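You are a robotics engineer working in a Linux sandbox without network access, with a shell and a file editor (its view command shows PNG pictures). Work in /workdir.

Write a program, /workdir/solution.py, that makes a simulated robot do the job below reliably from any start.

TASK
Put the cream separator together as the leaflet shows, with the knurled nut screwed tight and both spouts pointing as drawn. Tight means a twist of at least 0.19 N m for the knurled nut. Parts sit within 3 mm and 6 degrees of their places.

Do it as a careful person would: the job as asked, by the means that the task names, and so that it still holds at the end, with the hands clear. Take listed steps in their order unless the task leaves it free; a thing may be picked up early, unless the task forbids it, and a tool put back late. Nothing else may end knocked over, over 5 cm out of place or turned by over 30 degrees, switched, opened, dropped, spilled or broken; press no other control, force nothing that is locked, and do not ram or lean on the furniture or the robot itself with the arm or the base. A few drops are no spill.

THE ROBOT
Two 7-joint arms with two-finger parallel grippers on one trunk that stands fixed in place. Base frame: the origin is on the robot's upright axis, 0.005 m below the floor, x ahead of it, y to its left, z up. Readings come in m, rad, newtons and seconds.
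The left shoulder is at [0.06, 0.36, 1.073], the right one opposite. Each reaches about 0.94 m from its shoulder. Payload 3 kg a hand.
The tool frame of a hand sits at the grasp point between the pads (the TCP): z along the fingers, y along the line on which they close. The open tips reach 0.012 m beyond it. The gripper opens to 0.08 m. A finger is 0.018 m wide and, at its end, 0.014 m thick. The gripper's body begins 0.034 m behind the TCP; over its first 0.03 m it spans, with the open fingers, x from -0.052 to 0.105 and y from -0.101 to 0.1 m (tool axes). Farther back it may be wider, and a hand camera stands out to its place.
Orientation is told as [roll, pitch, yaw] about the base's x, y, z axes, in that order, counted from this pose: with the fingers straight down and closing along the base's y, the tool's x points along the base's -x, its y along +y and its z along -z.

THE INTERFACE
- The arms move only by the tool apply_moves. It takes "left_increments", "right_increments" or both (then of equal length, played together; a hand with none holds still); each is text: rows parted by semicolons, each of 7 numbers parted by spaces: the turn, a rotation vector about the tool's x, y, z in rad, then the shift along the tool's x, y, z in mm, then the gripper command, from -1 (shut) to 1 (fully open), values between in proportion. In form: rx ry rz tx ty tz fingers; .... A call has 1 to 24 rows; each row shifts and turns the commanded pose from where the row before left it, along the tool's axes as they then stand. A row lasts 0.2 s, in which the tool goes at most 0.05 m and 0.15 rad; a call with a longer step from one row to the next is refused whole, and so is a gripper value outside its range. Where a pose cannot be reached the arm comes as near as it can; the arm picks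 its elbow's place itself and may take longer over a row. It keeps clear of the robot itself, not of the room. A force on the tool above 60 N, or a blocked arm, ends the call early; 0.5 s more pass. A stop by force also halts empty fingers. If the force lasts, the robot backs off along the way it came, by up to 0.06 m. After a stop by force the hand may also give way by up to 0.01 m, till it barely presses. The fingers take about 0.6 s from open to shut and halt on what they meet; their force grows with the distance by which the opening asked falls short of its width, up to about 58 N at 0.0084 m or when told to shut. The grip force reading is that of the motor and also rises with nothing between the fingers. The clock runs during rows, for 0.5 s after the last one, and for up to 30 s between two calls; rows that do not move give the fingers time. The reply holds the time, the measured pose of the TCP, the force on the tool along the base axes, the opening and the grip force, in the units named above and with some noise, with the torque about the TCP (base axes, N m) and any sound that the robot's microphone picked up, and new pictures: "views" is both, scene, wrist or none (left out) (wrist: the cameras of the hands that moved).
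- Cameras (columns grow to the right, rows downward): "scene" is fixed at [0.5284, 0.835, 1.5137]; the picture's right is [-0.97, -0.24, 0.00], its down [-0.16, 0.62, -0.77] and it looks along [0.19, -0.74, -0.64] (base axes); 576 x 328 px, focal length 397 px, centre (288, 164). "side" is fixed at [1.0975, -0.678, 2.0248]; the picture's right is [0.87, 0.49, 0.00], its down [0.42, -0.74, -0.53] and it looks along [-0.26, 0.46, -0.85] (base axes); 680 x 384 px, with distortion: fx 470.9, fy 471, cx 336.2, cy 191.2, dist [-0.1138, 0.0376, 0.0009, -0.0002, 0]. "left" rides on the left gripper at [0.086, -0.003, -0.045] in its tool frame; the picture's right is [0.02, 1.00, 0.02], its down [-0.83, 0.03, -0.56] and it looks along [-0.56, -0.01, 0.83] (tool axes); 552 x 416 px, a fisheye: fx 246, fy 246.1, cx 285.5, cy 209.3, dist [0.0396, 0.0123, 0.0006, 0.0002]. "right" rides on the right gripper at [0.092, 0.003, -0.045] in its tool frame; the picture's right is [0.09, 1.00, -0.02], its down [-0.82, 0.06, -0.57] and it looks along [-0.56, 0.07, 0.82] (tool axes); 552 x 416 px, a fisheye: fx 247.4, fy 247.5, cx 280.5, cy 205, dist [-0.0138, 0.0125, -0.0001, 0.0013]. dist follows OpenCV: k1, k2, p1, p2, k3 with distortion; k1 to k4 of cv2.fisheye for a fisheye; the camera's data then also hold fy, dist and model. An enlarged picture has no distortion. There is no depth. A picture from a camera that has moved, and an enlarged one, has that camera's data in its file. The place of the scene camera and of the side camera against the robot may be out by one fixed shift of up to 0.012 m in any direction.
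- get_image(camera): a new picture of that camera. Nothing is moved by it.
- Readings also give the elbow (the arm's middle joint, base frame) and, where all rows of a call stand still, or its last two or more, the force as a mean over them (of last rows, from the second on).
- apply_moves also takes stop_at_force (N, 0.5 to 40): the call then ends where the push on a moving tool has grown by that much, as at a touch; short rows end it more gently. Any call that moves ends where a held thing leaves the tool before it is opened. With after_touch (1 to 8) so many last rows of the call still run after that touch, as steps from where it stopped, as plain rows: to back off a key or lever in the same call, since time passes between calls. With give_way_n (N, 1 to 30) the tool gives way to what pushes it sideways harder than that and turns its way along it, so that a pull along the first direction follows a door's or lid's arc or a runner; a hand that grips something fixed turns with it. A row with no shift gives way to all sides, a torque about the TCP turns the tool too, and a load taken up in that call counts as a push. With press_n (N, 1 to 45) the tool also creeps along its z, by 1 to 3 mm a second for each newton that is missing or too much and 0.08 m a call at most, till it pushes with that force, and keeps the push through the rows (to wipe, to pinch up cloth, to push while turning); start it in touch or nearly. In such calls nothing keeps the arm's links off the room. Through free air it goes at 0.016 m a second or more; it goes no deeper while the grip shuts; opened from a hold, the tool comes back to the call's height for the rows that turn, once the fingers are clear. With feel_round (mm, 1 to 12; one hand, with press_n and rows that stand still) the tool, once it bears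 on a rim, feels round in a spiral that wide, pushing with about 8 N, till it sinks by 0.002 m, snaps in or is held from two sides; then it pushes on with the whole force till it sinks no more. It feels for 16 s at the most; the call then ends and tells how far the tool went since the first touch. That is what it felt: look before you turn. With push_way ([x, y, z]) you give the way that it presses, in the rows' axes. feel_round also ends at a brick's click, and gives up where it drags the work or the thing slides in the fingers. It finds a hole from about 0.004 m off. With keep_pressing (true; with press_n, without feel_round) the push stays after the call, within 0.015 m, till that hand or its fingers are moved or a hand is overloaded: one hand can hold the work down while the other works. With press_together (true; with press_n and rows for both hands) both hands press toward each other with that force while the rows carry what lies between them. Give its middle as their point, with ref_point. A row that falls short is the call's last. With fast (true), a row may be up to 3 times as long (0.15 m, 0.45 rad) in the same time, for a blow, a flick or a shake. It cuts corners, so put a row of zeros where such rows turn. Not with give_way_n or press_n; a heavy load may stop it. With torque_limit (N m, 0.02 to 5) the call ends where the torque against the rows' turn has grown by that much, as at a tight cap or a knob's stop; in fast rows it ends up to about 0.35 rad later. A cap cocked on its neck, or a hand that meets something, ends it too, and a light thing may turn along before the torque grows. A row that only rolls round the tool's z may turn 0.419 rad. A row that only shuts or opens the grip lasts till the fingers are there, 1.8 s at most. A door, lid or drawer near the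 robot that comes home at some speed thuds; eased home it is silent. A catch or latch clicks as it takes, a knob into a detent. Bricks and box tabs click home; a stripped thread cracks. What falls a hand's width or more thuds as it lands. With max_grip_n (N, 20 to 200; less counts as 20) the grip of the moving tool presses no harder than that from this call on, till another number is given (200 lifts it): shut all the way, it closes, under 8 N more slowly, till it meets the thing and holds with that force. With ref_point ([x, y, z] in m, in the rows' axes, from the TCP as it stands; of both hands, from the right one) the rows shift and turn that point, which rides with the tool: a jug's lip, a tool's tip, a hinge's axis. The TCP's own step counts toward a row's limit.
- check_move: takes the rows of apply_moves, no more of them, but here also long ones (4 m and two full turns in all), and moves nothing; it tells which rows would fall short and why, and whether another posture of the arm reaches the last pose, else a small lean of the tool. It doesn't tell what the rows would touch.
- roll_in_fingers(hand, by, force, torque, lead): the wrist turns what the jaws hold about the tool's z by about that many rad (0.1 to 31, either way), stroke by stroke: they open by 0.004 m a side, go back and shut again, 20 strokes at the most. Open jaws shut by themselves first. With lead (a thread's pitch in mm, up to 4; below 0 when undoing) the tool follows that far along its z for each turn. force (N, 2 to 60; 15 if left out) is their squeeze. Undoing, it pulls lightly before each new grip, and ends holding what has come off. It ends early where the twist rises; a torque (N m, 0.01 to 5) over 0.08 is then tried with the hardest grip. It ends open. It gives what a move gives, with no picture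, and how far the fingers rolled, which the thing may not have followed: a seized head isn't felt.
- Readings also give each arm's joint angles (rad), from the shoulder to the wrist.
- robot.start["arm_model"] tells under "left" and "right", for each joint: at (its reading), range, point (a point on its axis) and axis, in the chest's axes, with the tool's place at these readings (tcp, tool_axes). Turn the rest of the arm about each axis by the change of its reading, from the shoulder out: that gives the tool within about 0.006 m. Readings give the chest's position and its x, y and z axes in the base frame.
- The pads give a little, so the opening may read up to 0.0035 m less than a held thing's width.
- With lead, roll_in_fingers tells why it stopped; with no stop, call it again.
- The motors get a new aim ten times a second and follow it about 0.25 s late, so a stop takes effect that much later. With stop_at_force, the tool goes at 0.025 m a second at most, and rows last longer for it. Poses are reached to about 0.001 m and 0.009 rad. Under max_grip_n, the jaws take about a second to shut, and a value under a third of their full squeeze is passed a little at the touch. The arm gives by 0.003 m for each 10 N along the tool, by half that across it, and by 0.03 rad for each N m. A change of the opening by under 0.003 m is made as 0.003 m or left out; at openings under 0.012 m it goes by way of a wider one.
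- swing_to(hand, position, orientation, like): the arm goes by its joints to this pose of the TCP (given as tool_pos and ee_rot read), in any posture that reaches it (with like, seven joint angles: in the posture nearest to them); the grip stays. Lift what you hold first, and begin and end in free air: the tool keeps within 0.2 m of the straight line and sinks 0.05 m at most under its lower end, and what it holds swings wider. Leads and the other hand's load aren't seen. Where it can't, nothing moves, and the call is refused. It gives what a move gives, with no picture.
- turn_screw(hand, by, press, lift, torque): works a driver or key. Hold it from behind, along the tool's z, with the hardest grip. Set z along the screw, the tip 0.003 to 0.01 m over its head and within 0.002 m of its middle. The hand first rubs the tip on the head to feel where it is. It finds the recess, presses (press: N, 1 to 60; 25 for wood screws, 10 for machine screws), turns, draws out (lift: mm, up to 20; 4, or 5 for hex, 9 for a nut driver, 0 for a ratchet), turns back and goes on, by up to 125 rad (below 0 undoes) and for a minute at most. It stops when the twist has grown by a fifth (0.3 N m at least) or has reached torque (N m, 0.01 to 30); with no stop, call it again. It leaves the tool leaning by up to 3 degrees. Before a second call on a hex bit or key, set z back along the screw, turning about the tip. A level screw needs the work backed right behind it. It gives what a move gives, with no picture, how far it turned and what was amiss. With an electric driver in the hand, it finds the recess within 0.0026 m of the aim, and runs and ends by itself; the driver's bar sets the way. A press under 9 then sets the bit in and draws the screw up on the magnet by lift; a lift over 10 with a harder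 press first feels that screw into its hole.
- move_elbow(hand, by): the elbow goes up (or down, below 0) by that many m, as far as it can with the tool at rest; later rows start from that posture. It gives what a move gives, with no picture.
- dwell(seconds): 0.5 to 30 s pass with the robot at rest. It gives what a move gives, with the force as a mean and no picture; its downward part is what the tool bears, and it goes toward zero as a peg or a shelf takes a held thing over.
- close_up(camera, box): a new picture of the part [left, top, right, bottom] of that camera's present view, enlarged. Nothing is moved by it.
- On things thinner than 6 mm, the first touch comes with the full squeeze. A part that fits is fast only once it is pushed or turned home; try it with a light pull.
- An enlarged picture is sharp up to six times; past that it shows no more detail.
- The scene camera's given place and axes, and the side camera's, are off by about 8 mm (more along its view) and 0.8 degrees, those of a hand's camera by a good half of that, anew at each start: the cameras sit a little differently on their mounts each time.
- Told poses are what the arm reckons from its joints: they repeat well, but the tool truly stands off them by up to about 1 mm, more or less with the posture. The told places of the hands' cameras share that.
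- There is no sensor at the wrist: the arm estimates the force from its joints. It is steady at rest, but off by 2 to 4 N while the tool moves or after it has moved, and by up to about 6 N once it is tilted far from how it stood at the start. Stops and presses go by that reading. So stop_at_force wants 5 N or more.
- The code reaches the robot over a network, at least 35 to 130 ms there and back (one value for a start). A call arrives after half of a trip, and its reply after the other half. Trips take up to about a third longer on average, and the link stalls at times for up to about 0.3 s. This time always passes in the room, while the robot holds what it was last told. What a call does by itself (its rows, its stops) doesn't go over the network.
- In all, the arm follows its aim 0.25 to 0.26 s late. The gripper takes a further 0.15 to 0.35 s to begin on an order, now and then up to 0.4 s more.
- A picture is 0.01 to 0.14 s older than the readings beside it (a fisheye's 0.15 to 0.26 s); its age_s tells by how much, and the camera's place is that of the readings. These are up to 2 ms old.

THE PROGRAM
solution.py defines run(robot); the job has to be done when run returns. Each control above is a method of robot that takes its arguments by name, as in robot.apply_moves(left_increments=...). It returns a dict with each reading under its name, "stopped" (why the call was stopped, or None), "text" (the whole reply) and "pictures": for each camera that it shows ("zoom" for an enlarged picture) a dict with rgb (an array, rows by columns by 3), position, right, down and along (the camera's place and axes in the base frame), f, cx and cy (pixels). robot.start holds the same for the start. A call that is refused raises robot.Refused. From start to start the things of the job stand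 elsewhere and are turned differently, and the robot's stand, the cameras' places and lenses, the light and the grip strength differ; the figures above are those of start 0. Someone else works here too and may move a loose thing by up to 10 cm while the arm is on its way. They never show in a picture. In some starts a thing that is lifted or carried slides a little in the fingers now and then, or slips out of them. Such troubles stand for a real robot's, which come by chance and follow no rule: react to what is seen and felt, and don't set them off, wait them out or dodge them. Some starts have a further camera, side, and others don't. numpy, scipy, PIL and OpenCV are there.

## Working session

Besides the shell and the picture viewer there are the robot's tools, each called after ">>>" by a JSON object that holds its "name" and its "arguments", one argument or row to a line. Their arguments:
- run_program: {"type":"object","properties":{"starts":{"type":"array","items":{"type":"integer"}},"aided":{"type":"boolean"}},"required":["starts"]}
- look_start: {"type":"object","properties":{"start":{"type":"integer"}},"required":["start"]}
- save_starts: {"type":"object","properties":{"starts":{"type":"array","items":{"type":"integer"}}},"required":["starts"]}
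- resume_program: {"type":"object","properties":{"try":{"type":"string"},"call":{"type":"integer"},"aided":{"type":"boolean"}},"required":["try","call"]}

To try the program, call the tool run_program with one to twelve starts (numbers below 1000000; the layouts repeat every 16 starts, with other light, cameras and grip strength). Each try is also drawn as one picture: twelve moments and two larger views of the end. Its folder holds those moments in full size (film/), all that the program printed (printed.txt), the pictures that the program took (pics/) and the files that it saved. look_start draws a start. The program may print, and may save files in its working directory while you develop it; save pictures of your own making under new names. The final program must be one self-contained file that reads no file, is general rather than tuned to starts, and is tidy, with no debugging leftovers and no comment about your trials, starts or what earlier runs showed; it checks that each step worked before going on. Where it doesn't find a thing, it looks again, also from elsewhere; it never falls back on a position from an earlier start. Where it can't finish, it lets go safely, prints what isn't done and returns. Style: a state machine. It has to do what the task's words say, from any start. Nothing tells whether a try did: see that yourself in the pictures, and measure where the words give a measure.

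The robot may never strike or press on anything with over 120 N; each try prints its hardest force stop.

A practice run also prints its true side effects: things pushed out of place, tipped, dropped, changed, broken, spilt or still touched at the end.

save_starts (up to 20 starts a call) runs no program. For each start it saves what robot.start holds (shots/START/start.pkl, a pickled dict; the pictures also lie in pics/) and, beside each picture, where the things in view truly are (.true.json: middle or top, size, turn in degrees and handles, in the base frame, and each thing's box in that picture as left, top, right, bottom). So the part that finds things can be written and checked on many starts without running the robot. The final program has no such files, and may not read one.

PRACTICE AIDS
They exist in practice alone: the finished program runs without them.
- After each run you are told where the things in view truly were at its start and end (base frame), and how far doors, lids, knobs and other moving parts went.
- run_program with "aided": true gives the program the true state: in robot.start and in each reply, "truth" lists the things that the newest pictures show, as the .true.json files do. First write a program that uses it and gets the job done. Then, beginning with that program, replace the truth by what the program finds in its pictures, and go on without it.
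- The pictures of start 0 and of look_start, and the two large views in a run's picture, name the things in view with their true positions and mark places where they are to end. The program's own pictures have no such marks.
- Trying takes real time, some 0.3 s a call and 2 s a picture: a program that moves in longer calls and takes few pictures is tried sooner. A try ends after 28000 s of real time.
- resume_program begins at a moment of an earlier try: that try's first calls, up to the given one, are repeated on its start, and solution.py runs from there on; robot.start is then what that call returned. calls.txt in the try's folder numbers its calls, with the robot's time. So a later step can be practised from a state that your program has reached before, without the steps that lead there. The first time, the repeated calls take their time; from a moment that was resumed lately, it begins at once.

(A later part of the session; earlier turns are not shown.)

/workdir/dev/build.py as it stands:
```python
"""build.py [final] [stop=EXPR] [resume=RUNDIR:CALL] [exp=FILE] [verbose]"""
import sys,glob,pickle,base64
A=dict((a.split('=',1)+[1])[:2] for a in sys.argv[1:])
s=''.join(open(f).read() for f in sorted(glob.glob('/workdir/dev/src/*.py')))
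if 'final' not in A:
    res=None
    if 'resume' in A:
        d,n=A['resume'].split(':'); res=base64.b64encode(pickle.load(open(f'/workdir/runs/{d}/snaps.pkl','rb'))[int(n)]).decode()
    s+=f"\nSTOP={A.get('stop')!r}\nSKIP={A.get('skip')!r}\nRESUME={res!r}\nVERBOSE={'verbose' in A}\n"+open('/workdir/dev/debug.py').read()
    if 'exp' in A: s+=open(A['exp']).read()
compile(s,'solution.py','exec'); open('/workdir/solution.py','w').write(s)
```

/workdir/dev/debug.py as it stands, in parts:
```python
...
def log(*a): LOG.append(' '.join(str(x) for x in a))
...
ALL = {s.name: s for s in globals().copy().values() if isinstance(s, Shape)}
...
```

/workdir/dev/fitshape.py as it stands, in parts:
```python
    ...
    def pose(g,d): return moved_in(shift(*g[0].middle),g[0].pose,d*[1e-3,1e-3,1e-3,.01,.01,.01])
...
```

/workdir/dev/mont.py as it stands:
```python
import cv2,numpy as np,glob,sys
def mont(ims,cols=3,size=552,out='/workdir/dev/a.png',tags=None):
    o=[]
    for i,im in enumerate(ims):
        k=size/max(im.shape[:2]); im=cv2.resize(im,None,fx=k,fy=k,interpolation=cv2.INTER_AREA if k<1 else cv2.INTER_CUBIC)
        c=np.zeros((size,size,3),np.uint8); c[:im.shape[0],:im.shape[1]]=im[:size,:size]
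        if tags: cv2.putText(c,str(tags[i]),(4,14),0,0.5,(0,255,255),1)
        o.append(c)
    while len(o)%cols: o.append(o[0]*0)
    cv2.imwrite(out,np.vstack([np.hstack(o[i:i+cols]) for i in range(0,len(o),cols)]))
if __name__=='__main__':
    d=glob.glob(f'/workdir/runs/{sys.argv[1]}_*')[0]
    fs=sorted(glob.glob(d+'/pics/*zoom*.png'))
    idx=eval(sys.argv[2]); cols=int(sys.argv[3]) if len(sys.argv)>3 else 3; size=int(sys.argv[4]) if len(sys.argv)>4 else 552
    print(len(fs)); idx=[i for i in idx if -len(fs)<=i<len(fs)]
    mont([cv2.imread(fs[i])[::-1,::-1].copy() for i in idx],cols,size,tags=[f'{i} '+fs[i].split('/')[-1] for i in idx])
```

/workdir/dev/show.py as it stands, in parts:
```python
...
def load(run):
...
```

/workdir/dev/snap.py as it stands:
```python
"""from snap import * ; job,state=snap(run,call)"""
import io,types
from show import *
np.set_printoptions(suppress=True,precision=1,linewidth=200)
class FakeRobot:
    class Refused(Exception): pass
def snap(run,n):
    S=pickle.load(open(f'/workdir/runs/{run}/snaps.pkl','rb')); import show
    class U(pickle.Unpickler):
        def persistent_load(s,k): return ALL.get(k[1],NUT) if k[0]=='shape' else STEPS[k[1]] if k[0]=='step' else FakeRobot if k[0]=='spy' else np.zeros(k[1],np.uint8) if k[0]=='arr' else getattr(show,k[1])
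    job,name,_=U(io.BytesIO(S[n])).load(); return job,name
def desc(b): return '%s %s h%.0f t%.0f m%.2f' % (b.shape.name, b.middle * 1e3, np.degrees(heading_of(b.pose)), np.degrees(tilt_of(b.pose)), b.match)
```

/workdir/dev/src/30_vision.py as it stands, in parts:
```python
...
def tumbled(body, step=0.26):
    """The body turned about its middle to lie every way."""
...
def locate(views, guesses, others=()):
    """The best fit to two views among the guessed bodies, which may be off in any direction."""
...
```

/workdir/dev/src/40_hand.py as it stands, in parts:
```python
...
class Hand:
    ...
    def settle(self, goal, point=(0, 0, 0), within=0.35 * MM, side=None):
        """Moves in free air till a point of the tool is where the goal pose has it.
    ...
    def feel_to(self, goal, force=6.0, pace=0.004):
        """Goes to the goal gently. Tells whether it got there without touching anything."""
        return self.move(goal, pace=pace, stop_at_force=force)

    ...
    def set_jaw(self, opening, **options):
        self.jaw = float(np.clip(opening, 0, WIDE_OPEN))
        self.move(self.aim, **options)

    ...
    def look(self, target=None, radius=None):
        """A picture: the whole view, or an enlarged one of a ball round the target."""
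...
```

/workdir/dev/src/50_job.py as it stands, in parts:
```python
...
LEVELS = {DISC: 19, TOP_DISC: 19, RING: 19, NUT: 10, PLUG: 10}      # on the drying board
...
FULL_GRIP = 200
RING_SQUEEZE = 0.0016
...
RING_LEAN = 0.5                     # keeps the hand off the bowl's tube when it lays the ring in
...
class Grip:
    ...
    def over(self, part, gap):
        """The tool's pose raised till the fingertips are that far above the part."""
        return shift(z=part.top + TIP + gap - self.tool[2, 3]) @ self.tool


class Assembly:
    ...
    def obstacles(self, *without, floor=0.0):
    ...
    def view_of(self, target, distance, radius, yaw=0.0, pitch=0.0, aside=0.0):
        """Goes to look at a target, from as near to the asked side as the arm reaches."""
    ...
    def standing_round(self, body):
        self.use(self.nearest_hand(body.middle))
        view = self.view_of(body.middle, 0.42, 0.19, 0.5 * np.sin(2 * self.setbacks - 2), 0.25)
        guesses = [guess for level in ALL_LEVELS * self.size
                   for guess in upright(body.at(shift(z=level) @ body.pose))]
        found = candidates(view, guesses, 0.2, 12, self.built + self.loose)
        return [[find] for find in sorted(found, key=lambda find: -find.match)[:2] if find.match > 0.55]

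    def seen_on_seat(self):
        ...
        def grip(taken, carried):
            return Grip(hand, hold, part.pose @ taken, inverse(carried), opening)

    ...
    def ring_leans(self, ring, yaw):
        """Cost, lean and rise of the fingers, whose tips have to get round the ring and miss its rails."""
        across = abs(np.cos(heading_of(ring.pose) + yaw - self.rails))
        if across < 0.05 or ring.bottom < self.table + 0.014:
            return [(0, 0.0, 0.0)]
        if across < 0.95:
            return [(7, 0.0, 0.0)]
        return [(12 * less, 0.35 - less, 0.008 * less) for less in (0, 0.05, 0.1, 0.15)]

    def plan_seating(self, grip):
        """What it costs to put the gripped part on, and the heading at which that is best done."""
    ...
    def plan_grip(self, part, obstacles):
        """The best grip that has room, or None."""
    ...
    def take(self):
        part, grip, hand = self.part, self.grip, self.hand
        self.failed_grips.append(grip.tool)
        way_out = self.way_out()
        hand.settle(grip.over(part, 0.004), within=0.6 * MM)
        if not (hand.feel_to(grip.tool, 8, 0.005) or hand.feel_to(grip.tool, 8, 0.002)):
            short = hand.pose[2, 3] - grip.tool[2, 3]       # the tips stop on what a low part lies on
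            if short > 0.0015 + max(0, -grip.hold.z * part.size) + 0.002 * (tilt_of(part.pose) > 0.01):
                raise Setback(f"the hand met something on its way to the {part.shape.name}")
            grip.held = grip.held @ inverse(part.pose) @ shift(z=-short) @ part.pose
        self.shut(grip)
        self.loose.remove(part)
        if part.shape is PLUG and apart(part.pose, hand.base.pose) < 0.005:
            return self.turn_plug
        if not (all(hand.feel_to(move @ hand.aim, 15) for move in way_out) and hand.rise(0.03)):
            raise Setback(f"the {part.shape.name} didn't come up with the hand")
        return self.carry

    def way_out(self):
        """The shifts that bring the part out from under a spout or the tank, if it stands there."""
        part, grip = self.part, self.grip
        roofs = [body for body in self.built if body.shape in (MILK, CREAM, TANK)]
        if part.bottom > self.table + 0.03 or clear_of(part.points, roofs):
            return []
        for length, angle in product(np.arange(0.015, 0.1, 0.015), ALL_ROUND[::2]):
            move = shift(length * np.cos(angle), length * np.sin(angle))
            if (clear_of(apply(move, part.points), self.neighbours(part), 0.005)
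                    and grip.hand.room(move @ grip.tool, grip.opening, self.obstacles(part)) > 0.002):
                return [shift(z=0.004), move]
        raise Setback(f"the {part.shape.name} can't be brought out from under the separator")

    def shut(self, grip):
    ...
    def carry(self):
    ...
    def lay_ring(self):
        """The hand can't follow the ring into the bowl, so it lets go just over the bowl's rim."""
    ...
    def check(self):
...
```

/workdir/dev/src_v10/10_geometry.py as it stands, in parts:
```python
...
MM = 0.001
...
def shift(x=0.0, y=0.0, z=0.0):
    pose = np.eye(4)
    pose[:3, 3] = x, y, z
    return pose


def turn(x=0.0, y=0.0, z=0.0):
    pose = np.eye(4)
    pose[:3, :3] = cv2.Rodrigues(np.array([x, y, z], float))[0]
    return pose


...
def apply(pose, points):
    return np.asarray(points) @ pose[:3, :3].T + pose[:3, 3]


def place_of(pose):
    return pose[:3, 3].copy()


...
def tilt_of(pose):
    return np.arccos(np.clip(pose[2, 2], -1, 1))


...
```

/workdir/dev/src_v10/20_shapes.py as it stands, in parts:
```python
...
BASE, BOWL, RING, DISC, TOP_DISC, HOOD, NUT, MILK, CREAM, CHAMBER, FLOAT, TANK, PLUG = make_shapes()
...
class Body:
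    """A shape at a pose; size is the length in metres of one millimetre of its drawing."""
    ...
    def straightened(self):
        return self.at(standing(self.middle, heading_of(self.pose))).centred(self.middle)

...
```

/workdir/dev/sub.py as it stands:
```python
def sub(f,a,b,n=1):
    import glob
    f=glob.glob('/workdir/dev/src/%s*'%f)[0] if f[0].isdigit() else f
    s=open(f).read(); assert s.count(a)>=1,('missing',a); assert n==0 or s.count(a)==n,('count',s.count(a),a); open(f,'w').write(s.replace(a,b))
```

```bash
cd /workdir/dev && awk '/fit#/{l=$0;next} {if(l){print l;l=""}; print}' ../runs/081_start61/log.txt | cut -c1-150 | head -20
```

```text
@135 t0 r0/86MB take rubber ring right
      #139  {'stop_at_force': 8} [ 673.  -317.3  776. ] F [-2.7, 0.1, 3.0] Tz 0.06 o 0.0163 0.0 
      #140  {'max_grip_n': 200} [ 672.3 -317.3  776. ] F [-2.3, -0.2, 2.3] Tz 0.0 o 0.002 0.1 
      #141  {'max_grip_n': 20} [ 672.4 -317.3  776. ] F [-2.3, -0.2, 2.2] Tz 0.0 o 0.0 28.0 
      #142  {'stop_at_force': 25} [ 672.6 -317.5  806.2] F [-2.0, -0.1, -1.4] Tz 0.06 o 0.0 27.9 
@142 t270 r16/88MB carry rubber ring right
@143 t273 r25/96MB lay_ring rubber ring right
      #145  {'stop_at_force': 6.0} [ 731.1 -108.9  854.8] F [-0.4, 0.7, -0.1] Tz 0.04 o 0.0 28.6 
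      #151  {'max_grip_n': 200} [ 730.3 -108.7  853.5] F [-2.5, 1.1, -1.1] Tz 0.08 o 0.006 0.1 
@152 t288 r35/96MB check rubber ring right
    fit#158 3 rubber ring [706.2 -87.5 826.5] h-22.1 t1.3 m0.18 TRUE-seen [ -8.3 -89.4 -71.3] yaw None tilt None z 0.763
PRINT check: the rubber ring isn't seen on its seat
@158 t301 r53/252MB recover rubber ring right
      #160  {'stop_at_force': 25} [ 682.9  -85.4 1015.3] F [-2.9, 1.5, -2.2] Tz 0.02 o 0.08 0.0 
@160 t308 r58/252MB look_for rubber ring right
    fit#166 1 rubber ring [702.2 -93.9 842.2] h-89.6 t2.4 m0.29 TRUE-seen [ -4.2 -83.2 -87. ] yaw None tilt None z 0.763
    locate#172 1 first 0.56 rubber ring [ 697.9 -175.1  751.3] h0.3 t2.8 m0.28 TRUE-seen [ 0.  -1.9  3.9] yaw None tilt None z 0.763
    locate#178 109 first 0.00 rubber ring [695.6 -31.6 729.3] h38.6 t56.5 m0.33 TRUE-seen [   1.4 -144.2   26.7] yaw None tilt None z 0.763
    locate#184 109 first 0.00 rubber ring [983.1 -60.7 736. ] h83.5 t33.0 m0.68 TRUE-seen [-286.1 -116.2   19.5] yaw None tilt None z 0.763
    locate#199 109 first 0.00 rubber ring [ 695.2 -339.2  713. ] h83.9 t60.4 m0.31 TRUE-seen [  1.2 162.4  43.1] yaw None tilt None z 0.763
```

```bash
cd /workdir/dev && python3 - <<'E'
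from sub import sub
sub('50','''            hand.set_jaw(RING_SQUEEZE, max_grip_n=FULL_GRIP)
            if hand.grip_force < 1:                         # so loosely held, it would swing down
                hand.set_jaw(0, max_grip_n=20)
''','''            hand.set_jaw(RING_SQUEEZE, max_grip_n=FULL_GRIP)
            for _ in range(3):
                if hand.grip_force < 1:                     # so loosely held, it would swing down
                    hand.set_jaw(grip.opening)
                    hand.set_jaw(RING_SQUEEZE)
''')
E
python3 build.py resume=079_start61:135 'stop=done==2 or state=="recover"'; grep "^@\|PRINT\|grip " ../runs/081_start61/log.txt | cut -c1-100 | tail -32; grep "locate" ../runs/081_start61/log.txt | grep rubber | awk '{print}' | cut -c5-140 | grep "\[ *69[0-9]\.[0-9]* *-17" | head -14
```

```text
@158 t301 r53/252MB recover rubber ring right
@160 t308 r58/252MB look_for rubber ring right
PRINT look_for: the rubber ring wasn't found
@226 t460 r202/252MB recover rubber ring left
@228 t463 r203/252MB look_for rubber ring left
PRINT look_for: the rubber ring wasn't found
@292 t621 r339/275MB recover rubber ring left
@294 t624 r340/275MB survey rubber ring left
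@337 t733 r443/275MB choose rubber ring right
@337 t733 r443/275MB look_for rubber ring right
PRINT look_for: the rubber ring wasn't found
@409 t906 r599/280MB recover rubber ring left
@411 t909 r600/280MB look_for rubber ring left
@481 t1081 r756/291MB choose rubber ring left
@481 t1081 r757/291MB draw_near rubber ring left
PRINT draw_near: the rubber ring can't be reached
@481 t1081 r757/291MB recover rubber ring left
@482 t1084 r759/291MB look_for rubber ring left
@551 t1260 r912/291MB choose rubber ring left
@551 t1260 r914/291MB draw_near rubber ring left
PRINT draw_near: the rubber ring can't be reached
@551 t1260 r914/291MB recover rubber ring left
@552 t1263 r915/291MB survey rubber ring left
@595 t1375 r1017/291MB choose rubber ring right
@595 t1375 r1017/291MB look_for rubber ring right
@667 t1550 r1180/291MB choose rubber ring left
    grip rubber ring right yaw 108 lean 0.07 reach 0.144 room -0.002
@667 t1550 r1180/291MB approach rubber ring left
@672 t1562 r1190/291MB take rubber ring right
@677 t1570 r1201/291MB carry rubber ring right
@678 t1572 r1205/291MB lay_ring rubber ring right
@684 t1582 r1225/291MB check rubber ring right
locate#172 1 first 0.56 rubber ring [ 697.9 -175.1  751.3] h0.3 t2.8 m0.28 TRUE-seen [ 0.  -1.9  3.9] yaw None tilt None z 0.763
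locate#333 1 first 0.50 rubber ring [ 696.2 -177.9  755.9] h0.1 t5.3 m0.34 TRUE-seen [ 1.6  1.  -0.7] yaw None tilt None z 0.763
locate#337 1 first 0.45 rubber ring [ 697.2 -174.9  752.2] h0.9 t2.4 m0.28 TRUE-seen [ 0.8 -2.   3. ] yaw None tilt None z 0.763
locate#386 1 first 0.58 rubber ring [ 697.  -174.3  752.3] h-1.0 t2.7 m0.29 TRUE-seen [ 0.9 -2.8  2.9] yaw None tilt None z 0.763
locate#390 1 first 0.57 rubber ring [ 696.9 -175.2  752.7] h-0.4 t1.5 m0.24 TRUE-seen [ 1.1 -1.8  2.5] yaw None tilt None z 0.763
locate#425 1 first 0.56 rubber ring [ 696.8 -174.8  753.2] h0.0 t4.2 m0.33 TRUE-seen [ 1.1 -2.2  2. ] yaw None tilt None z 0.763
locate#464 1 first 0.56 rubber ring [ 696.7 -174.5  753. ] h-1.5 t4.0 m0.32 TRUE-seen [ 1.2 -2.6  2.2] yaw None tilt None z 0.763
locate#496 1 first 0.59 rubber ring [ 696.3 -173.7  752.5] h-0.7 t3.6 m0.34 TRUE-seen [ 1.6 -3.4  2.7] yaw None tilt None z 0.763
locate#591 1 first 0.48 rubber ring [ 696.6 -173.2  752.5] h0.8 t2.7 m0.30 TRUE-seen [ 1.3 -3.8  2.7] yaw None tilt None z 0.763
locate#595 1 first 0.48 rubber ring [ 696.1 -173.2  752.3] h1.2 t2.0 m0.32 TRUE-seen [ 1.8 -3.8  2.9] yaw None tilt None z 0.763
locate#607 1 first 0.57 rubber ring [ 696.1 -177.2  756.6] h-0.1 t4.1 m0.33 TRUE-seen [ 1.8  0.1 -1.4] yaw None tilt None z 0.763
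locate#650 1 first 0.56 rubber ring [ 695.9 -173.8  753.2] h-0.1 t4.1 m0.32 TRUE-seen [ 2.  -3.3  2. ] yaw None tilt None z 0.763
```

>>> {"name": "resume_program", "arguments": {
  "try": "079_start61",
  "call": 135,
  "aided": true
}}

```text
start 61: the program ran to its end; ended at 312 s after 28 calls; force stops 0; side effects: none; picture: runs/082_start61/film.png
truly, at the start (base frame, m): bowl bottom middle [0.832, -0.195, 0.784], turned -113.0 degrees; rubber ring middle [0.643, -0.306, 0.767]; cone disc middle [0.589, -0.217, 0.774], turned 134.0 degrees; cone disc middle [0.573, -0.291, 0.774], turned -57.0 degrees; cone disc middle [0.557, -0.364, 0.774], turned -20.0 degrees; cone disc middle [0.542, -0.438, 0.774], turned 21.0 degrees; top disc middle [0.66, -0.232, 0.78], turned 90.0 degrees; bowl hood middle [0.581, -0.034, 0.772], turned -114.0 degrees; milk spout middle [0.677, 0.244, 0.773], turned -108.0 degrees; cream spout middle [0.847, -0.361, 0.765], turned 99.0 degrees; float chamber middle [0.826, 0.019, 0.77], turned -72.0 degrees; float middle [0.675, 0.011, 0.762], turned -101.0 degrees; milk tank middle [0.883, 0.248, 0.786], turned -95.0 degrees; tap plug middle [0.597, -0.439, 0.798], turned -40.0 degrees; knurled nut middle [0.612, -0.362, 0.763], turned -90.0 degrees; drying board middle [0.601, -0.335, 0.765], turned -102.0 degrees
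truly, at the end (base frame, m): bowl bottom middle [0.706, -0.087, 0.856], turned -163.0 degrees; rubber ring middle [0.67, -0.308, 0.762]; cone disc middle [0.589, -0.217, 0.774], turned 134.0 degrees; cone disc middle [0.573, -0.291, 0.774], turned -57.0 degrees; cone disc middle [0.557, -0.364, 0.774], turned -20.0 degrees; cone disc middle [0.542, -0.438, 0.774], turned 21.0 degrees; top disc middle [0.66, -0.232, 0.78], turned 90.0 degrees; bowl hood middle [0.581, -0.034, 0.772], turned -114.0 degrees; milk spout middle [0.677, 0.244, 0.773], turned -108.0 degrees; cream spout middle [0.847, -0.361, 0.765], turned 99.0 degrees; float chamber middle [0.826, 0.019, 0.77], turned -72.0 degrees; float middle [0.675, 0.011, 0.762], turned -101.0 degrees; milk tank middle [0.883, 0.248, 0.786], turned -95.0 degrees; tap plug middle [0.597, -0.439, 0.798], turned -40.0 degrees; knurled nut middle [0.612, -0.362, 0.763], turned -90.0 degrees; drying board middle [0.601, -0.335, 0.765], turned -102.0 degrees
check: the rubber ring isn't seen on its seat
done 1, real 71 s
```

```bash
cd /workdir/dev && awk '/fit#/{l=$0;next} {if(l){print l;l=""}; print}' ../runs/082_start61/log.txt | cut -c1-150 | head -20; python3 show.py 081_start61 "[168,170,172,182,184]" 5 300
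```

```text
@135 t0 r0/86MB take rubber ring right
      #139  {'stop_at_force': 8} [ 673.  -317.3  776. ] F [-2.7, 0.1, 3.0] Tz 0.06 o 0.0163 0.0 
      #140  {'max_grip_n': 200} [ 672.3 -317.3  776. ] F [-2.3, -0.2, 2.3] Tz 0.0 o 0.002 0.1 
      #147  {'stop_at_force': 25} [ 672.2 -317.3  805.8] F [-1.5, 1.0, -0.4] Tz 0.05 o 0.002 0.1 
@147 t282 r40/88MB carry rubber ring right
@148 t285 r45/97MB lay_ring rubber ring right
      #150  {'stop_at_force': 6.0} [ 731.2 -109.5  854.4] F [-4.7, 0.2, -0.3] Tz 0.01 o 0.002 0.0 
      #156  {'max_grip_n': 200} [ 730.2 -109.4  852.7] F [-3.0, 0.9, 1.3] Tz -0.1 o 0.006 0.1 
@157 t300 r55/97MB check rubber ring right
    fit#163 3 rubber ring [706.4 -87.3 827. ] h-22.2 t0.9 m0.14 TRUE-seen [ -36.4 -220.7  -66.8] yaw None tilt None z 0.774
PRINT check: the rubber ring isn't seen on its seat
```

View /workdir/dev/a.png

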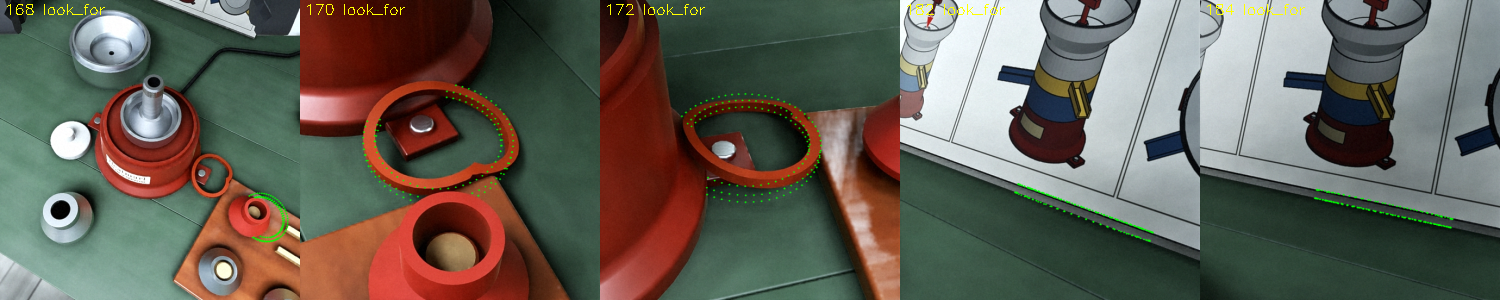

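```bash
cd /workdir/dev && cat > xr.py <<'E'

def experiment(job, spy):
    hand, grip, part = job.hand, job.grip, job.part
    def ring():
        hand.look(apply(hand.pose, (0, 0, 0.011)), 0.018)
        return np.array(next(t for t in spy.last if t['name'] == 'rubber ring')['centre']) * 1e3
    def jaw(): return '%.1f/%.1f' % (hand.opening * 1e3, hand.reply[hand.side + '_grip_force'])
    hand.settle(grip.over(part, 0.004), within=0.6 * MM)
    for dz, o in ((0, 1.6), (0, 1.5), (-1.2, 1.6), (-1.2, 1.5), (0, 1.42)):
        hand.settle(shift(z=dz * MM) @ grip.tool, side=np.zeros(3))
        hand.set_jaw(o * MM, max_grip_n=200); a = jaw(); hand.set_jaw(o * MM)
        log('X', spy.n + 1, dz, o, a, jaw(), place_of(hand.pose) * 1e3, hand.force, ring())
        hand.set_jaw(grip.opening)
E
python3 build.py resume=079_start61:135 exp=xr.py
```

```text
(no output)
```

>>> {"name": "resume_program", "arguments": {
  "try": "079_start61",
  "call": 135,
  "aided": true
}}

```text
start 61: the program ran to its end; ended at 302 s after 37 calls; force stops 0; side effects: the hand isn't clear of sep ring; picture: runs/083_start61/film.png
truly, at the start (base frame, m): bowl bottom middle [0.832, -0.195, 0.784], turned -113.0 degrees; rubber ring middle [0.643, -0.306, 0.767]; cone disc middle [0.589, -0.217, 0.774], turned 134.0 degrees; cone disc middle [0.573, -0.291, 0.774], turned -57.0 degrees; cone disc middle [0.557, -0.364, 0.774], turned -20.0 degrees; cone disc middle [0.542, -0.438, 0.774], turned 21.0 degrees; top disc middle [0.66, -0.232, 0.78], turned 90.0 degrees; bowl hood middle [0.581, -0.034, 0.772], turned -114.0 degrees; milk spout middle [0.677, 0.244, 0.773], turned -108.0 degrees; cream spout middle [0.847, -0.361, 0.765], turned 99.0 degrees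; float chamber middle [0.826, 0.019, 0.77], turned -72.0 degrees; float middle [0.675, 0.011, 0.762], turned -101.0 degrees; milk tank middle [0.883, 0.248, 0.786], turned -95.0 degrees; tap plug middle [0.597, -0.439, 0.798], turned -40.0 degrees; knurled nut middle [0.612, -0.362, 0.763], turned -90.0 degrees; drying board middle [0.601, -0.335, 0.765], turned -102.0 degrees
truly, at the end (base frame, m): bowl bottom middle [0.706, -0.087, 0.856], turned -163.0 degrees; rubber ring middle [0.646, -0.308, 0.767]; cone disc middle [0.589, -0.217, 0.774], turned 134.0 degrees; cone disc middle [0.573, -0.291, 0.774], turned -57.0 degrees; cone disc middle [0.557, -0.364, 0.774], turned -20.0 degrees; cone disc middle [0.542, -0.438, 0.774], turned 21.0 degrees; top disc middle [0.66, -0.232, 0.78], turned 90.0 degrees; bowl hood middle [0.581, -0.034, 0.772], turned -114.0 degrees; milk spout middle [0.677, 0.244, 0.773], turned -108.0 degrees; cream spout middle [0.847, -0.361, 0.765], turned 99.0 degrees; float chamber middle [0.826, 0.019, 0.77], turned -72.0 degrees; float middle [0.675, 0.011, 0.762], turned -101.0 degrees; milk tank middle [0.883, 0.248, 0.786], turned -95.0 degrees; tap plug middle [0.597, -0.439, 0.798], turned -40.0 degrees; knurled nut middle [0.612, -0.362, 0.763], turned -90.0 degrees; drying board middle [0.601, -0.335, 0.765], turned -102.0 degrees
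done 1, real 91 s
```

```bash
cd /workdir/dev && grep "^X" ../runs/083_start61/log.txt | cut -c1-220; python3 show.py 083_start61 "range(128,242)" 3 400 raw
```

```text
X 146 0 1.6 2.0/0.1 2.0/0.1 [ 671.9 -317.2  776. ] [-1.9 -0.4  1.6] [ 642. -306.  767.]
X 154 0 1.5 0.0/34.0 0.0/33.6 [ 672.1 -317.2  776.1] [-1.1  1.5  0.3] [ 645. -307.  767.]
X 159 -1.2 1.6 2.0/0.6 2.0/0.6 [ 672.3 -317.   774.8] [-2.2  1.6 -1.4] [ 646. -307.  767.]
X 164 -1.2 1.5 0.0/31.8 0.0/29.1 [ 672.3 -317.   774.9] [-2.9  1.4 -1.5] [ 646. -308.  767.]
X 171 0 1.42 0.0/29.3 0.0/29.6 [ 672.2 -317.1  775.8] [-3.   1.7 -0.5] [ 646. -308.  767.]
```

View /workdir/dev/a.png

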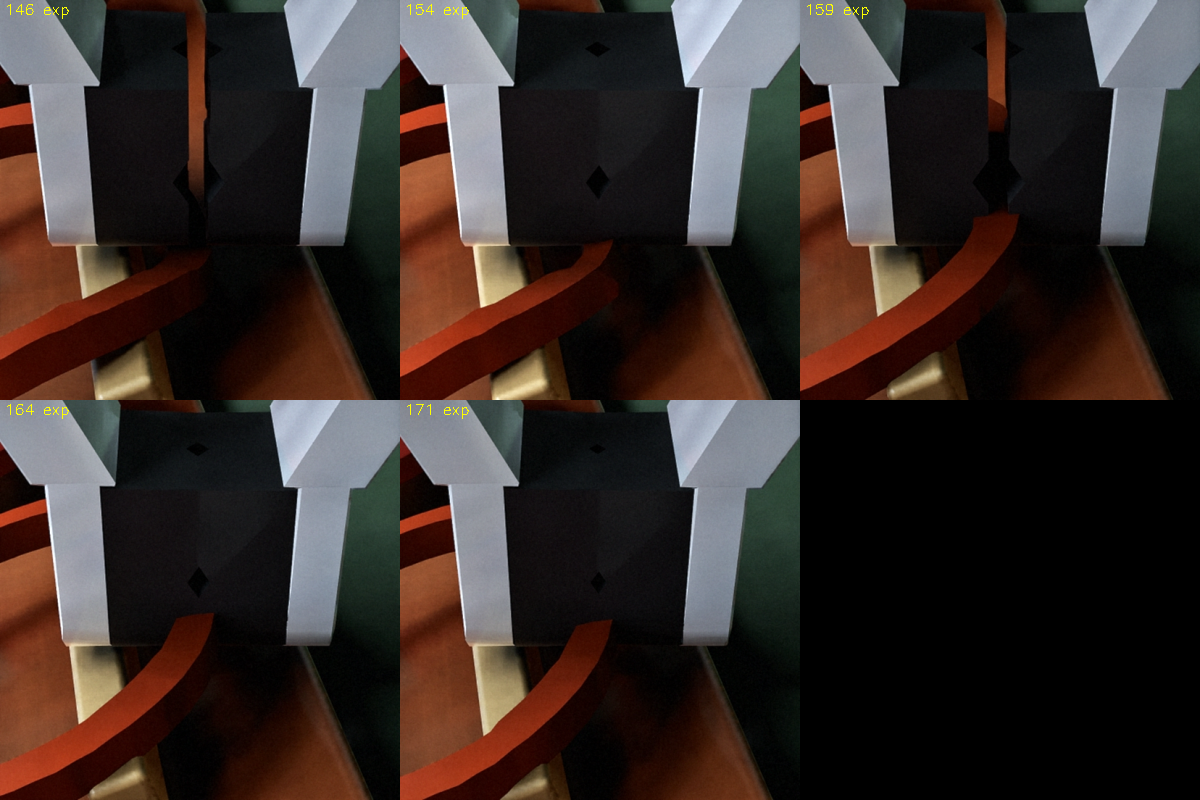

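```bash
cd /workdir/dev && python3 - <<'E'
from sub import sub
sub('50','''            for _ in range(3):
                if hand.grip_force < 1:                     # so loosely held, it would swing down
                    hand.set_jaw(grip.opening)
                    hand.set_jaw(RING_SQUEEZE)
''','')
sub('40','''        self.grip_force = reply[f"{self.side}_grip_force"]
        self.squeezing = self.opening > 0.0007 and self.grip_force > 8
''','''        self.squeezing = self.opening > 0.0007 and reply[f"{self.side}_grip_force"] > 8
''')
sub('50','''                    for cost, lean, rise in self.ring_leans(part, yaw):
                        yield cost, grip(wall @ shift(z=rise) @ turn(x=-side * lean) @ fingers,
                                         wall @ turn(x=-side * RING_LEAN) @ fingers)
''','''                    for cost, stance in self.ring_stances(part, yaw, side):
                        yield cost, grip(wall @ stance @ fingers, wall @ turn(x=-side * RING_LEAN) @ fingers)
''')
sub('50','''    def ring_leans(self, ring, yaw):
        """Cost, lean and rise of the fingers, whose tips have to get round the ring and miss its rails."""
''','''    def ring_stances(self, ring, yaw, side):
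        """How the fingertips get round the ring and miss its rails, each way with a cost.

        Beside the rails they lean, and the outer one comes first, as it scoops the ring up.
        """
''')
sub('50','''            return [(0, 0.0, 0.0)]
        if across < 0.95:
            return [(7, 0.0, 0.0)]
        return [(12 * less, 0.35 - less, 0.008 * less) for less in (0, 0.05, 0.1, 0.15)]
''','''            return [(0, shift())]
        if across < 0.95:
            return [(7, shift())]
        return [(12 * less, shift(z=0.006 * less) @ turn(x=side * (less - 0.35)) @ shift(y=-side * 0.0025))
                for less in (0, 0.05, 0.1, 0.15)]
''')
E
cat > xr.py <<'E'

def experiment(job, spy):
    hand = job.hand
    job.grip = job.plan_grip(job.part, job.obstacles(job.part))
    _rise = hand.rise
    def rise(by):
        hand.look(apply(hand.pose, (0, 0, 0.011)), 0.018); r = _rise(by); hand.look(apply(hand.pose, (0, 0, 0.011)), 0.018); return r
    hand.rise = rise
    job.take(); job.carry(); hand.look(apply(hand.pose, (0, 0, 0.011)), 0.018); job.lay_ring(); log('X', job.check().__name__)
E
python3 build.py resume=079_start61:135 exp=xr.py
```

```text
(no output)
```

>>> {"name": "resume_program", "arguments": {
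  "try": "079_start61",
  "call": 135,
  "aided": true
}}

```text
start 61: the program ran to its end; ended at 292 s after 21 calls; force stops 0; side effects: none; picture: runs/084_start61/film.png
truly, at the start (base frame, m): bowl bottom middle [0.832, -0.195, 0.784], turned -113.0 degrees; rubber ring middle [0.643, -0.306, 0.767]; cone disc middle [0.589, -0.217, 0.774], turned 134.0 degrees; cone disc middle [0.573, -0.291, 0.774], turned -57.0 degrees; cone disc middle [0.557, -0.364, 0.774], turned -20.0 degrees; cone disc middle [0.542, -0.438, 0.774], turned 21.0 degrees; top disc middle [0.66, -0.232, 0.78], turned 90.0 degrees; bowl hood middle [0.581, -0.034, 0.772], turned -114.0 degrees; milk spout middle [0.677, 0.244, 0.773], turned -108.0 degrees; cream spout middle [0.847, -0.361, 0.765], turned 99.0 degrees; float chamber middle [0.826, 0.019, 0.77], turned -72.0 degrees; float middle [0.675, 0.011, 0.762], turned -101.0 degrees; milk tank middle [0.883, 0.248, 0.786], turned -95.0 degrees; tap plug middle [0.597, -0.439, 0.798], turned -40.0 degrees; knurled nut middle [0.612, -0.362, 0.763], turned -90.0 degrees; drying board middle [0.601, -0.335, 0.765], turned -102.0 degrees
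truly, at the end (base frame, m): bowl bottom middle [0.706, -0.087, 0.856], turned -163.0 degrees; rubber ring middle [0.707, -0.087, 0.829]; cone disc middle [0.589, -0.217, 0.774], turned 134.0 degrees; cone disc middle [0.573, -0.291, 0.774], turned -57.0 degrees; cone disc middle [0.557, -0.364, 0.774], turned -20.0 degrees; cone disc middle [0.542, -0.438, 0.774], turned 21.0 degrees; top disc middle [0.66, -0.232, 0.78], turned 90.0 degrees; bowl hood middle [0.581, -0.034, 0.772], turned -114.0 degrees; milk spout middle [0.677, 0.244, 0.773], turned -108.0 degrees; cream spout middle [0.847, -0.361, 0.765], turned 99.0 degrees; float chamber middle [0.826, 0.019, 0.77], turned -72.0 degrees; float middle [0.675, 0.011, 0.762], turned -101.0 degrees; milk tank middle [0.883, 0.248, 0.786], turned -95.0 degrees; tap plug middle [0.597, -0.439, 0.798], turned -40.0 degrees; knurled nut middle [0.612, -0.362, 0.763], turned -90.0 degrees; drying board middle [0.601, -0.335, 0.765], turned -102.0 degrees
done 2, real 85 s
```

```bash
cd /workdir/dev && grep -v "fit#" ../runs/084_start61/log.txt | cut -c1-150; python3 show.py 084_start61 "range(128,160)" 4 330 raw
```

```text
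      #139  {'stop_at_force': 8} [ 670.3 -316.3  777.3] F [-2.7, 1.2, 1.8] Tz 0.05 o 0.0163 0.0 
      #140  {'max_grip_n': 200} [ 670.3 -316.2  777. ] F [-2.8, 1.4, 1.5] Tz 0.06 o 0.002 0.1 
      #142  {'stop_at_force': 25} [ 669.4 -316.6  807. ] F [-2.0, 1.0, -1.7] Tz 0.05 o 0.0015 0.8 
      #148  {'stop_at_force': 6.0} [ 731.5 -108.8  854.6] F [-3.4, 1.3, 1.5] Tz 0.06 o 0.0015 1.6 
      #153  {'max_grip_n': 200} [ 730.4 -109.   853.4] F [-2.3, -0.6, 0.3] Tz 0.16 o 0.0067 0.0 
X choose
```

View /workdir/dev/a.png

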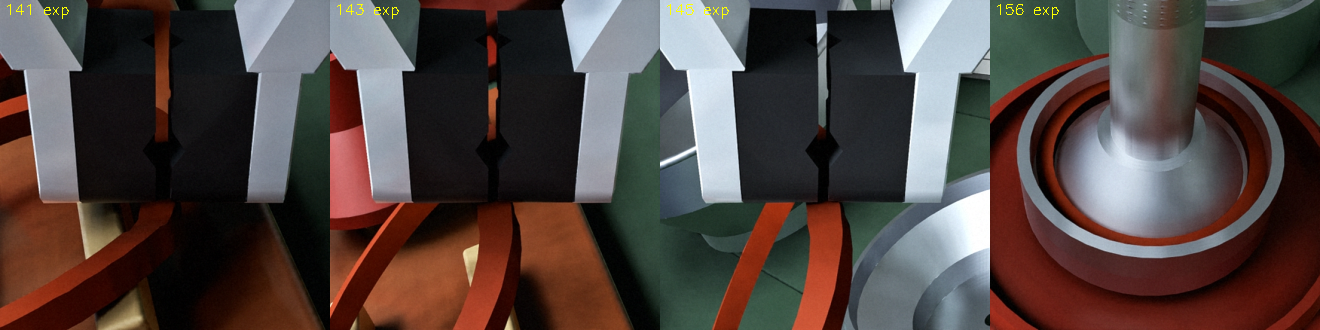

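```bash
cd /workdir/dev && python3 - <<'E'
from sub import sub
sub('50','''        if across < 0.05 or ring.bottom < self.table + 0.014:
            return [(0, shift())]
        if across < 0.95:
            return [(7, shift())]
        return [(12 * less, shift(z=0.006 * less) @ turn(x=side * (less - 0.35)) @ shift(y=-side * 0.0025))
                for less in (0, 0.05, 0.1, 0.15)]
''','''        if across < 0.05 or not self.on_rails(ring):
            return [(0, shift())]
        return [(12 * (0.35 - lean), turn(x=-side * lean) @ shift(y=-side * 0.002))
                for lean in (0.35, 0.3, 0.25, 0.2) if across > 0.95]

    def on_rails(self, part):
        return part.shape is RING and part.bottom > self.table + 0.014
''')
sub('50','''        self.shut(grip)
        self.loose.remove(part)
''','''        if self.on_rails(part):
            self.clear_rail()
        self.shut(grip)
        self.loose.remove(part)
''')
sub('50','''    def way_out(self):
''','''    def clear_rail(self):
        """Feels for a rail under the fingers and stands just over it: shutting, they would drag the board."""
        hand, tool = self.hand, self.grip.tool
        hand.feel_to(shift(z=-0.0035) @ tool, 8, 0.002)
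        rail = hand.pose[2, 3] - tool[2, 3]
        hand.settle(shift(z=max(rail + 0.0012, -0.0013)) @ tool, side=np.zeros(3))

    def way_out(self):
''')
E
python3 t33.py '(56,59,63,65,72)' | cut -c1-37 | paste - - - | head -4; python3 build.py resume=079_start61:135 exp=xr.py
```

```text
49 l0.35 cos 0.97 side +1 room 8.3 r 	50 l0.35 cos 0.97 side +1 room 8.4 r 	51 l0.20 cos 1.00 side +1 room 7.7 r 
52 l0.35 cos 0.99 side +1 room 7.8 r 	53 l0.35 cos 0.97 side +1 room 7.4 r 	54 l0.35 cos 0.97 side +1 room 7.4 r 
55 l0.20 cos 0.97 side +1 room 7.1 r 	55 l0.20 cos 0.97 side +1 room 7.8 r 	57 l0.35 cos 0.97 side +1 room 8.1 r 
58 l0.00 cos 0.00 side +1 room 5.9 r 	59 l0.35 cos 0.97 side +1 room 8.3 r 	60 l0.20 cos 0.99 side +1 room 7.6 r 
```

>>> {"name": "resume_program", "arguments": {
  "try": "079_start61",
  "call": 135,
  "aided": true
}}

```text
start 61: the program ran to its end; ended at 294 s after 24 calls; force stops 0; side effects: none; picture: runs/085_start61/film.png
truly, at the start (base frame, m): bowl bottom middle [0.832, -0.195, 0.784], turned -113.0 degrees; rubber ring middle [0.643, -0.306, 0.767]; cone disc middle [0.589, -0.217, 0.774], turned 134.0 degrees; cone disc middle [0.573, -0.291, 0.774], turned -57.0 degrees; cone disc middle [0.557, -0.364, 0.774], turned -20.0 degrees; cone disc middle [0.542, -0.438, 0.774], turned 21.0 degrees; top disc middle [0.66, -0.232, 0.78], turned 90.0 degrees; bowl hood middle [0.581, -0.034, 0.772], turned -114.0 degrees; milk spout middle [0.677, 0.244, 0.773], turned -108.0 degrees; cream spout middle [0.847, -0.361, 0.765], turned 99.0 degrees; float chamber middle [0.826, 0.019, 0.77], turned -72.0 degrees; float middle [0.675, 0.011, 0.762], turned -101.0 degrees; milk tank middle [0.883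, 0.248, 0.786], turned -95.0 degrees; tap plug middle [0.597, -0.439, 0.798], turned -40.0 degrees; knurled nut middle [0.612, -0.362, 0.763], turned -90.0 degrees; drying board middle [0.601, -0.335, 0.765], turned -102.0 degrees
truly, at the end (base frame, m): bowl bottom middle [0.706, -0.087, 0.856], turned -163.0 degrees; rubber ring middle [0.707, -0.088, 0.829]; cone disc middle [0.589, -0.217, 0.774], turned 134.0 degrees; cone disc middle [0.573, -0.291, 0.774], turned -57.0 degrees; cone disc middle [0.557, -0.364, 0.774], turned -20.0 degrees; cone disc middle [0.542, -0.438, 0.774], turned 21.0 degrees; top disc middle [0.66, -0.232, 0.78], turned 90.0 degrees; bowl hood middle [0.581, -0.034, 0.772], turned -114.0 degrees; milk spout middle [0.677, 0.244, 0.773], turned -108.0 degrees; cream spout middle [0.847, -0.361, 0.765], turned 99.0 degrees; float chamber middle [0.826, 0.019, 0.77], turned -72.0 degrees; float middle [0.675, 0.011, 0.762], turned -101.0 degrees; milk tank middle [0.883, 0.248, 0.786], turned -95.0 degrees; tap plug middle [0.597, -0.439, 0.798], turned -40.0 degrees; knurled nut middle [0.612, -0.362, 0.763], turned -90.0 degrees; drying board middle [0.601, -0.335, 0.765], turned -102.0 degrees
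done 2, real 63 s
```

```bash
cd /workdir/dev && grep -v "fit#" ../runs/085_start61/log.txt | cut -c1-150; python3 show.py 085_start61 "range(128,170)" 4 330 raw
```

```text
      #139  {'stop_at_force': 8} [ 670.6 -316.6  777. ] F [-2.4, 0.6, 1.8] Tz 0.18 o 0.0163 0.0 
      #140  {'stop_at_force': 8} [ 670.9 -316.8  774.6] F [-3.8, 0.0, 4.6] Tz 0.09 o 0.0165 0.5 
      #143  {'max_grip_n': 200} [ 670.7 -316.7  775.9] F [-2.7, 0.7, 3.1] Tz 0.24 o 0.0 28.9 
      #145  {'stop_at_force': 25} [ 670.4 -316.   806.2] F [-1.6, 2.2, -0.7] Tz -0.02 o 0.0018 1.6 
      #151  {'stop_at_force': 6.0} [ 731.5 -109.7  854.7] F [-2.2, 0.9, 1.4] Tz -0.02 o 0.0018 1.7 
      #156  {'max_grip_n': 200} [ 730.7 -109.1  853.4] F [-1.6, -0.6, 0.3] Tz 0.06 o 0.0073 0.1 
X choose
```

View /workdir/dev/a.png

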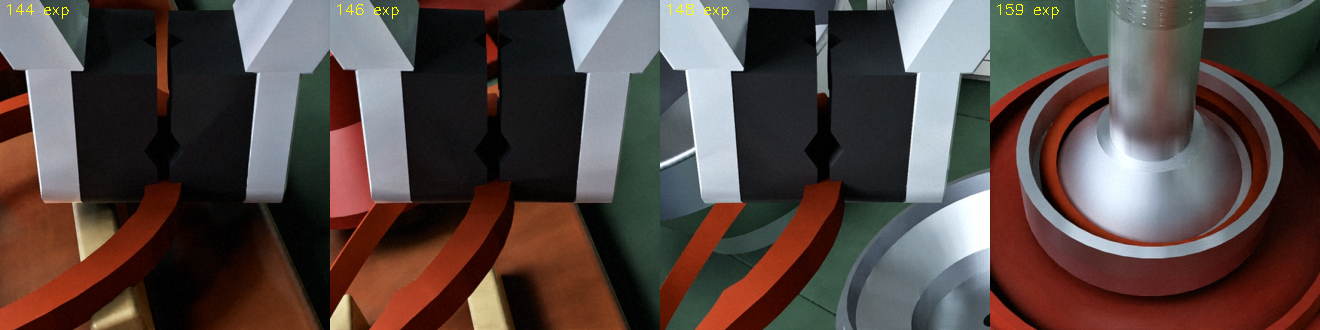

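```bash
cd /workdir/dev && python3 - <<'E'
from sub import sub
sub('50','''        return part.shape is RING and part.bottom > self.table + 0.014
''','''        return part.shape is RING and abs(part.bottom - self.table - LEVELS[RING] * self.size) < 0.005
''')
sub('50','''        return [[find] for find in sorted(found, key=lambda find: -find.match)[:2] if find.match > 0.55]
''','''        return [[find] + [guess for guess in tumbled(find) if 0.1 < tilt_of(guess.pose) < 0.4]
                for find in sorted(found, key=lambda find: -find.match)[:2] if find.match > 0.55]
''')
E
python3 - <<'E'
from snap import *
for run,ns in (('081_start61',(170,172)),('075_start82',(180,182))):
    V={r['n']:r for r in load(run)}; vs=[view_of(V[n]) for n in ns]; r=V[ns[1]]; f=r['fits'][-1]
    b=Body(RING,f[1],f[2]).straightened(); built=[Body(ALL[n],p,r['size']) for n,p in r['built']]
    print([t['centre'] for t in r['truth'] if t['name']=='rubber ring'],desc(locate(vs,[b],built)),desc(locate(vs,[b]+[g for g in tumbled(b) if .1<tilt_of(g.pose)<.4],built)))
E
rm -rf src_v11; cp -r src src_v11; python3 build.py; df -h /workdir | tail -1
```

```text
[[0.698, -0.177, 0.757]] rubber ring [ 698.  -175.1  753.7] h0 t4 m0.31 rubber ring [ 698.  -175.1  753.7] h0 t4 m0.31
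[[0.724, -0.013, 0.755]] rubber ring [723.5 -11.4 757.7] h2 t4 m0.35 rubber ring [723.  -11.5 755.5] h102 t11 m0.44
/dev/vda        252G  9.0G   73G  12% /
```

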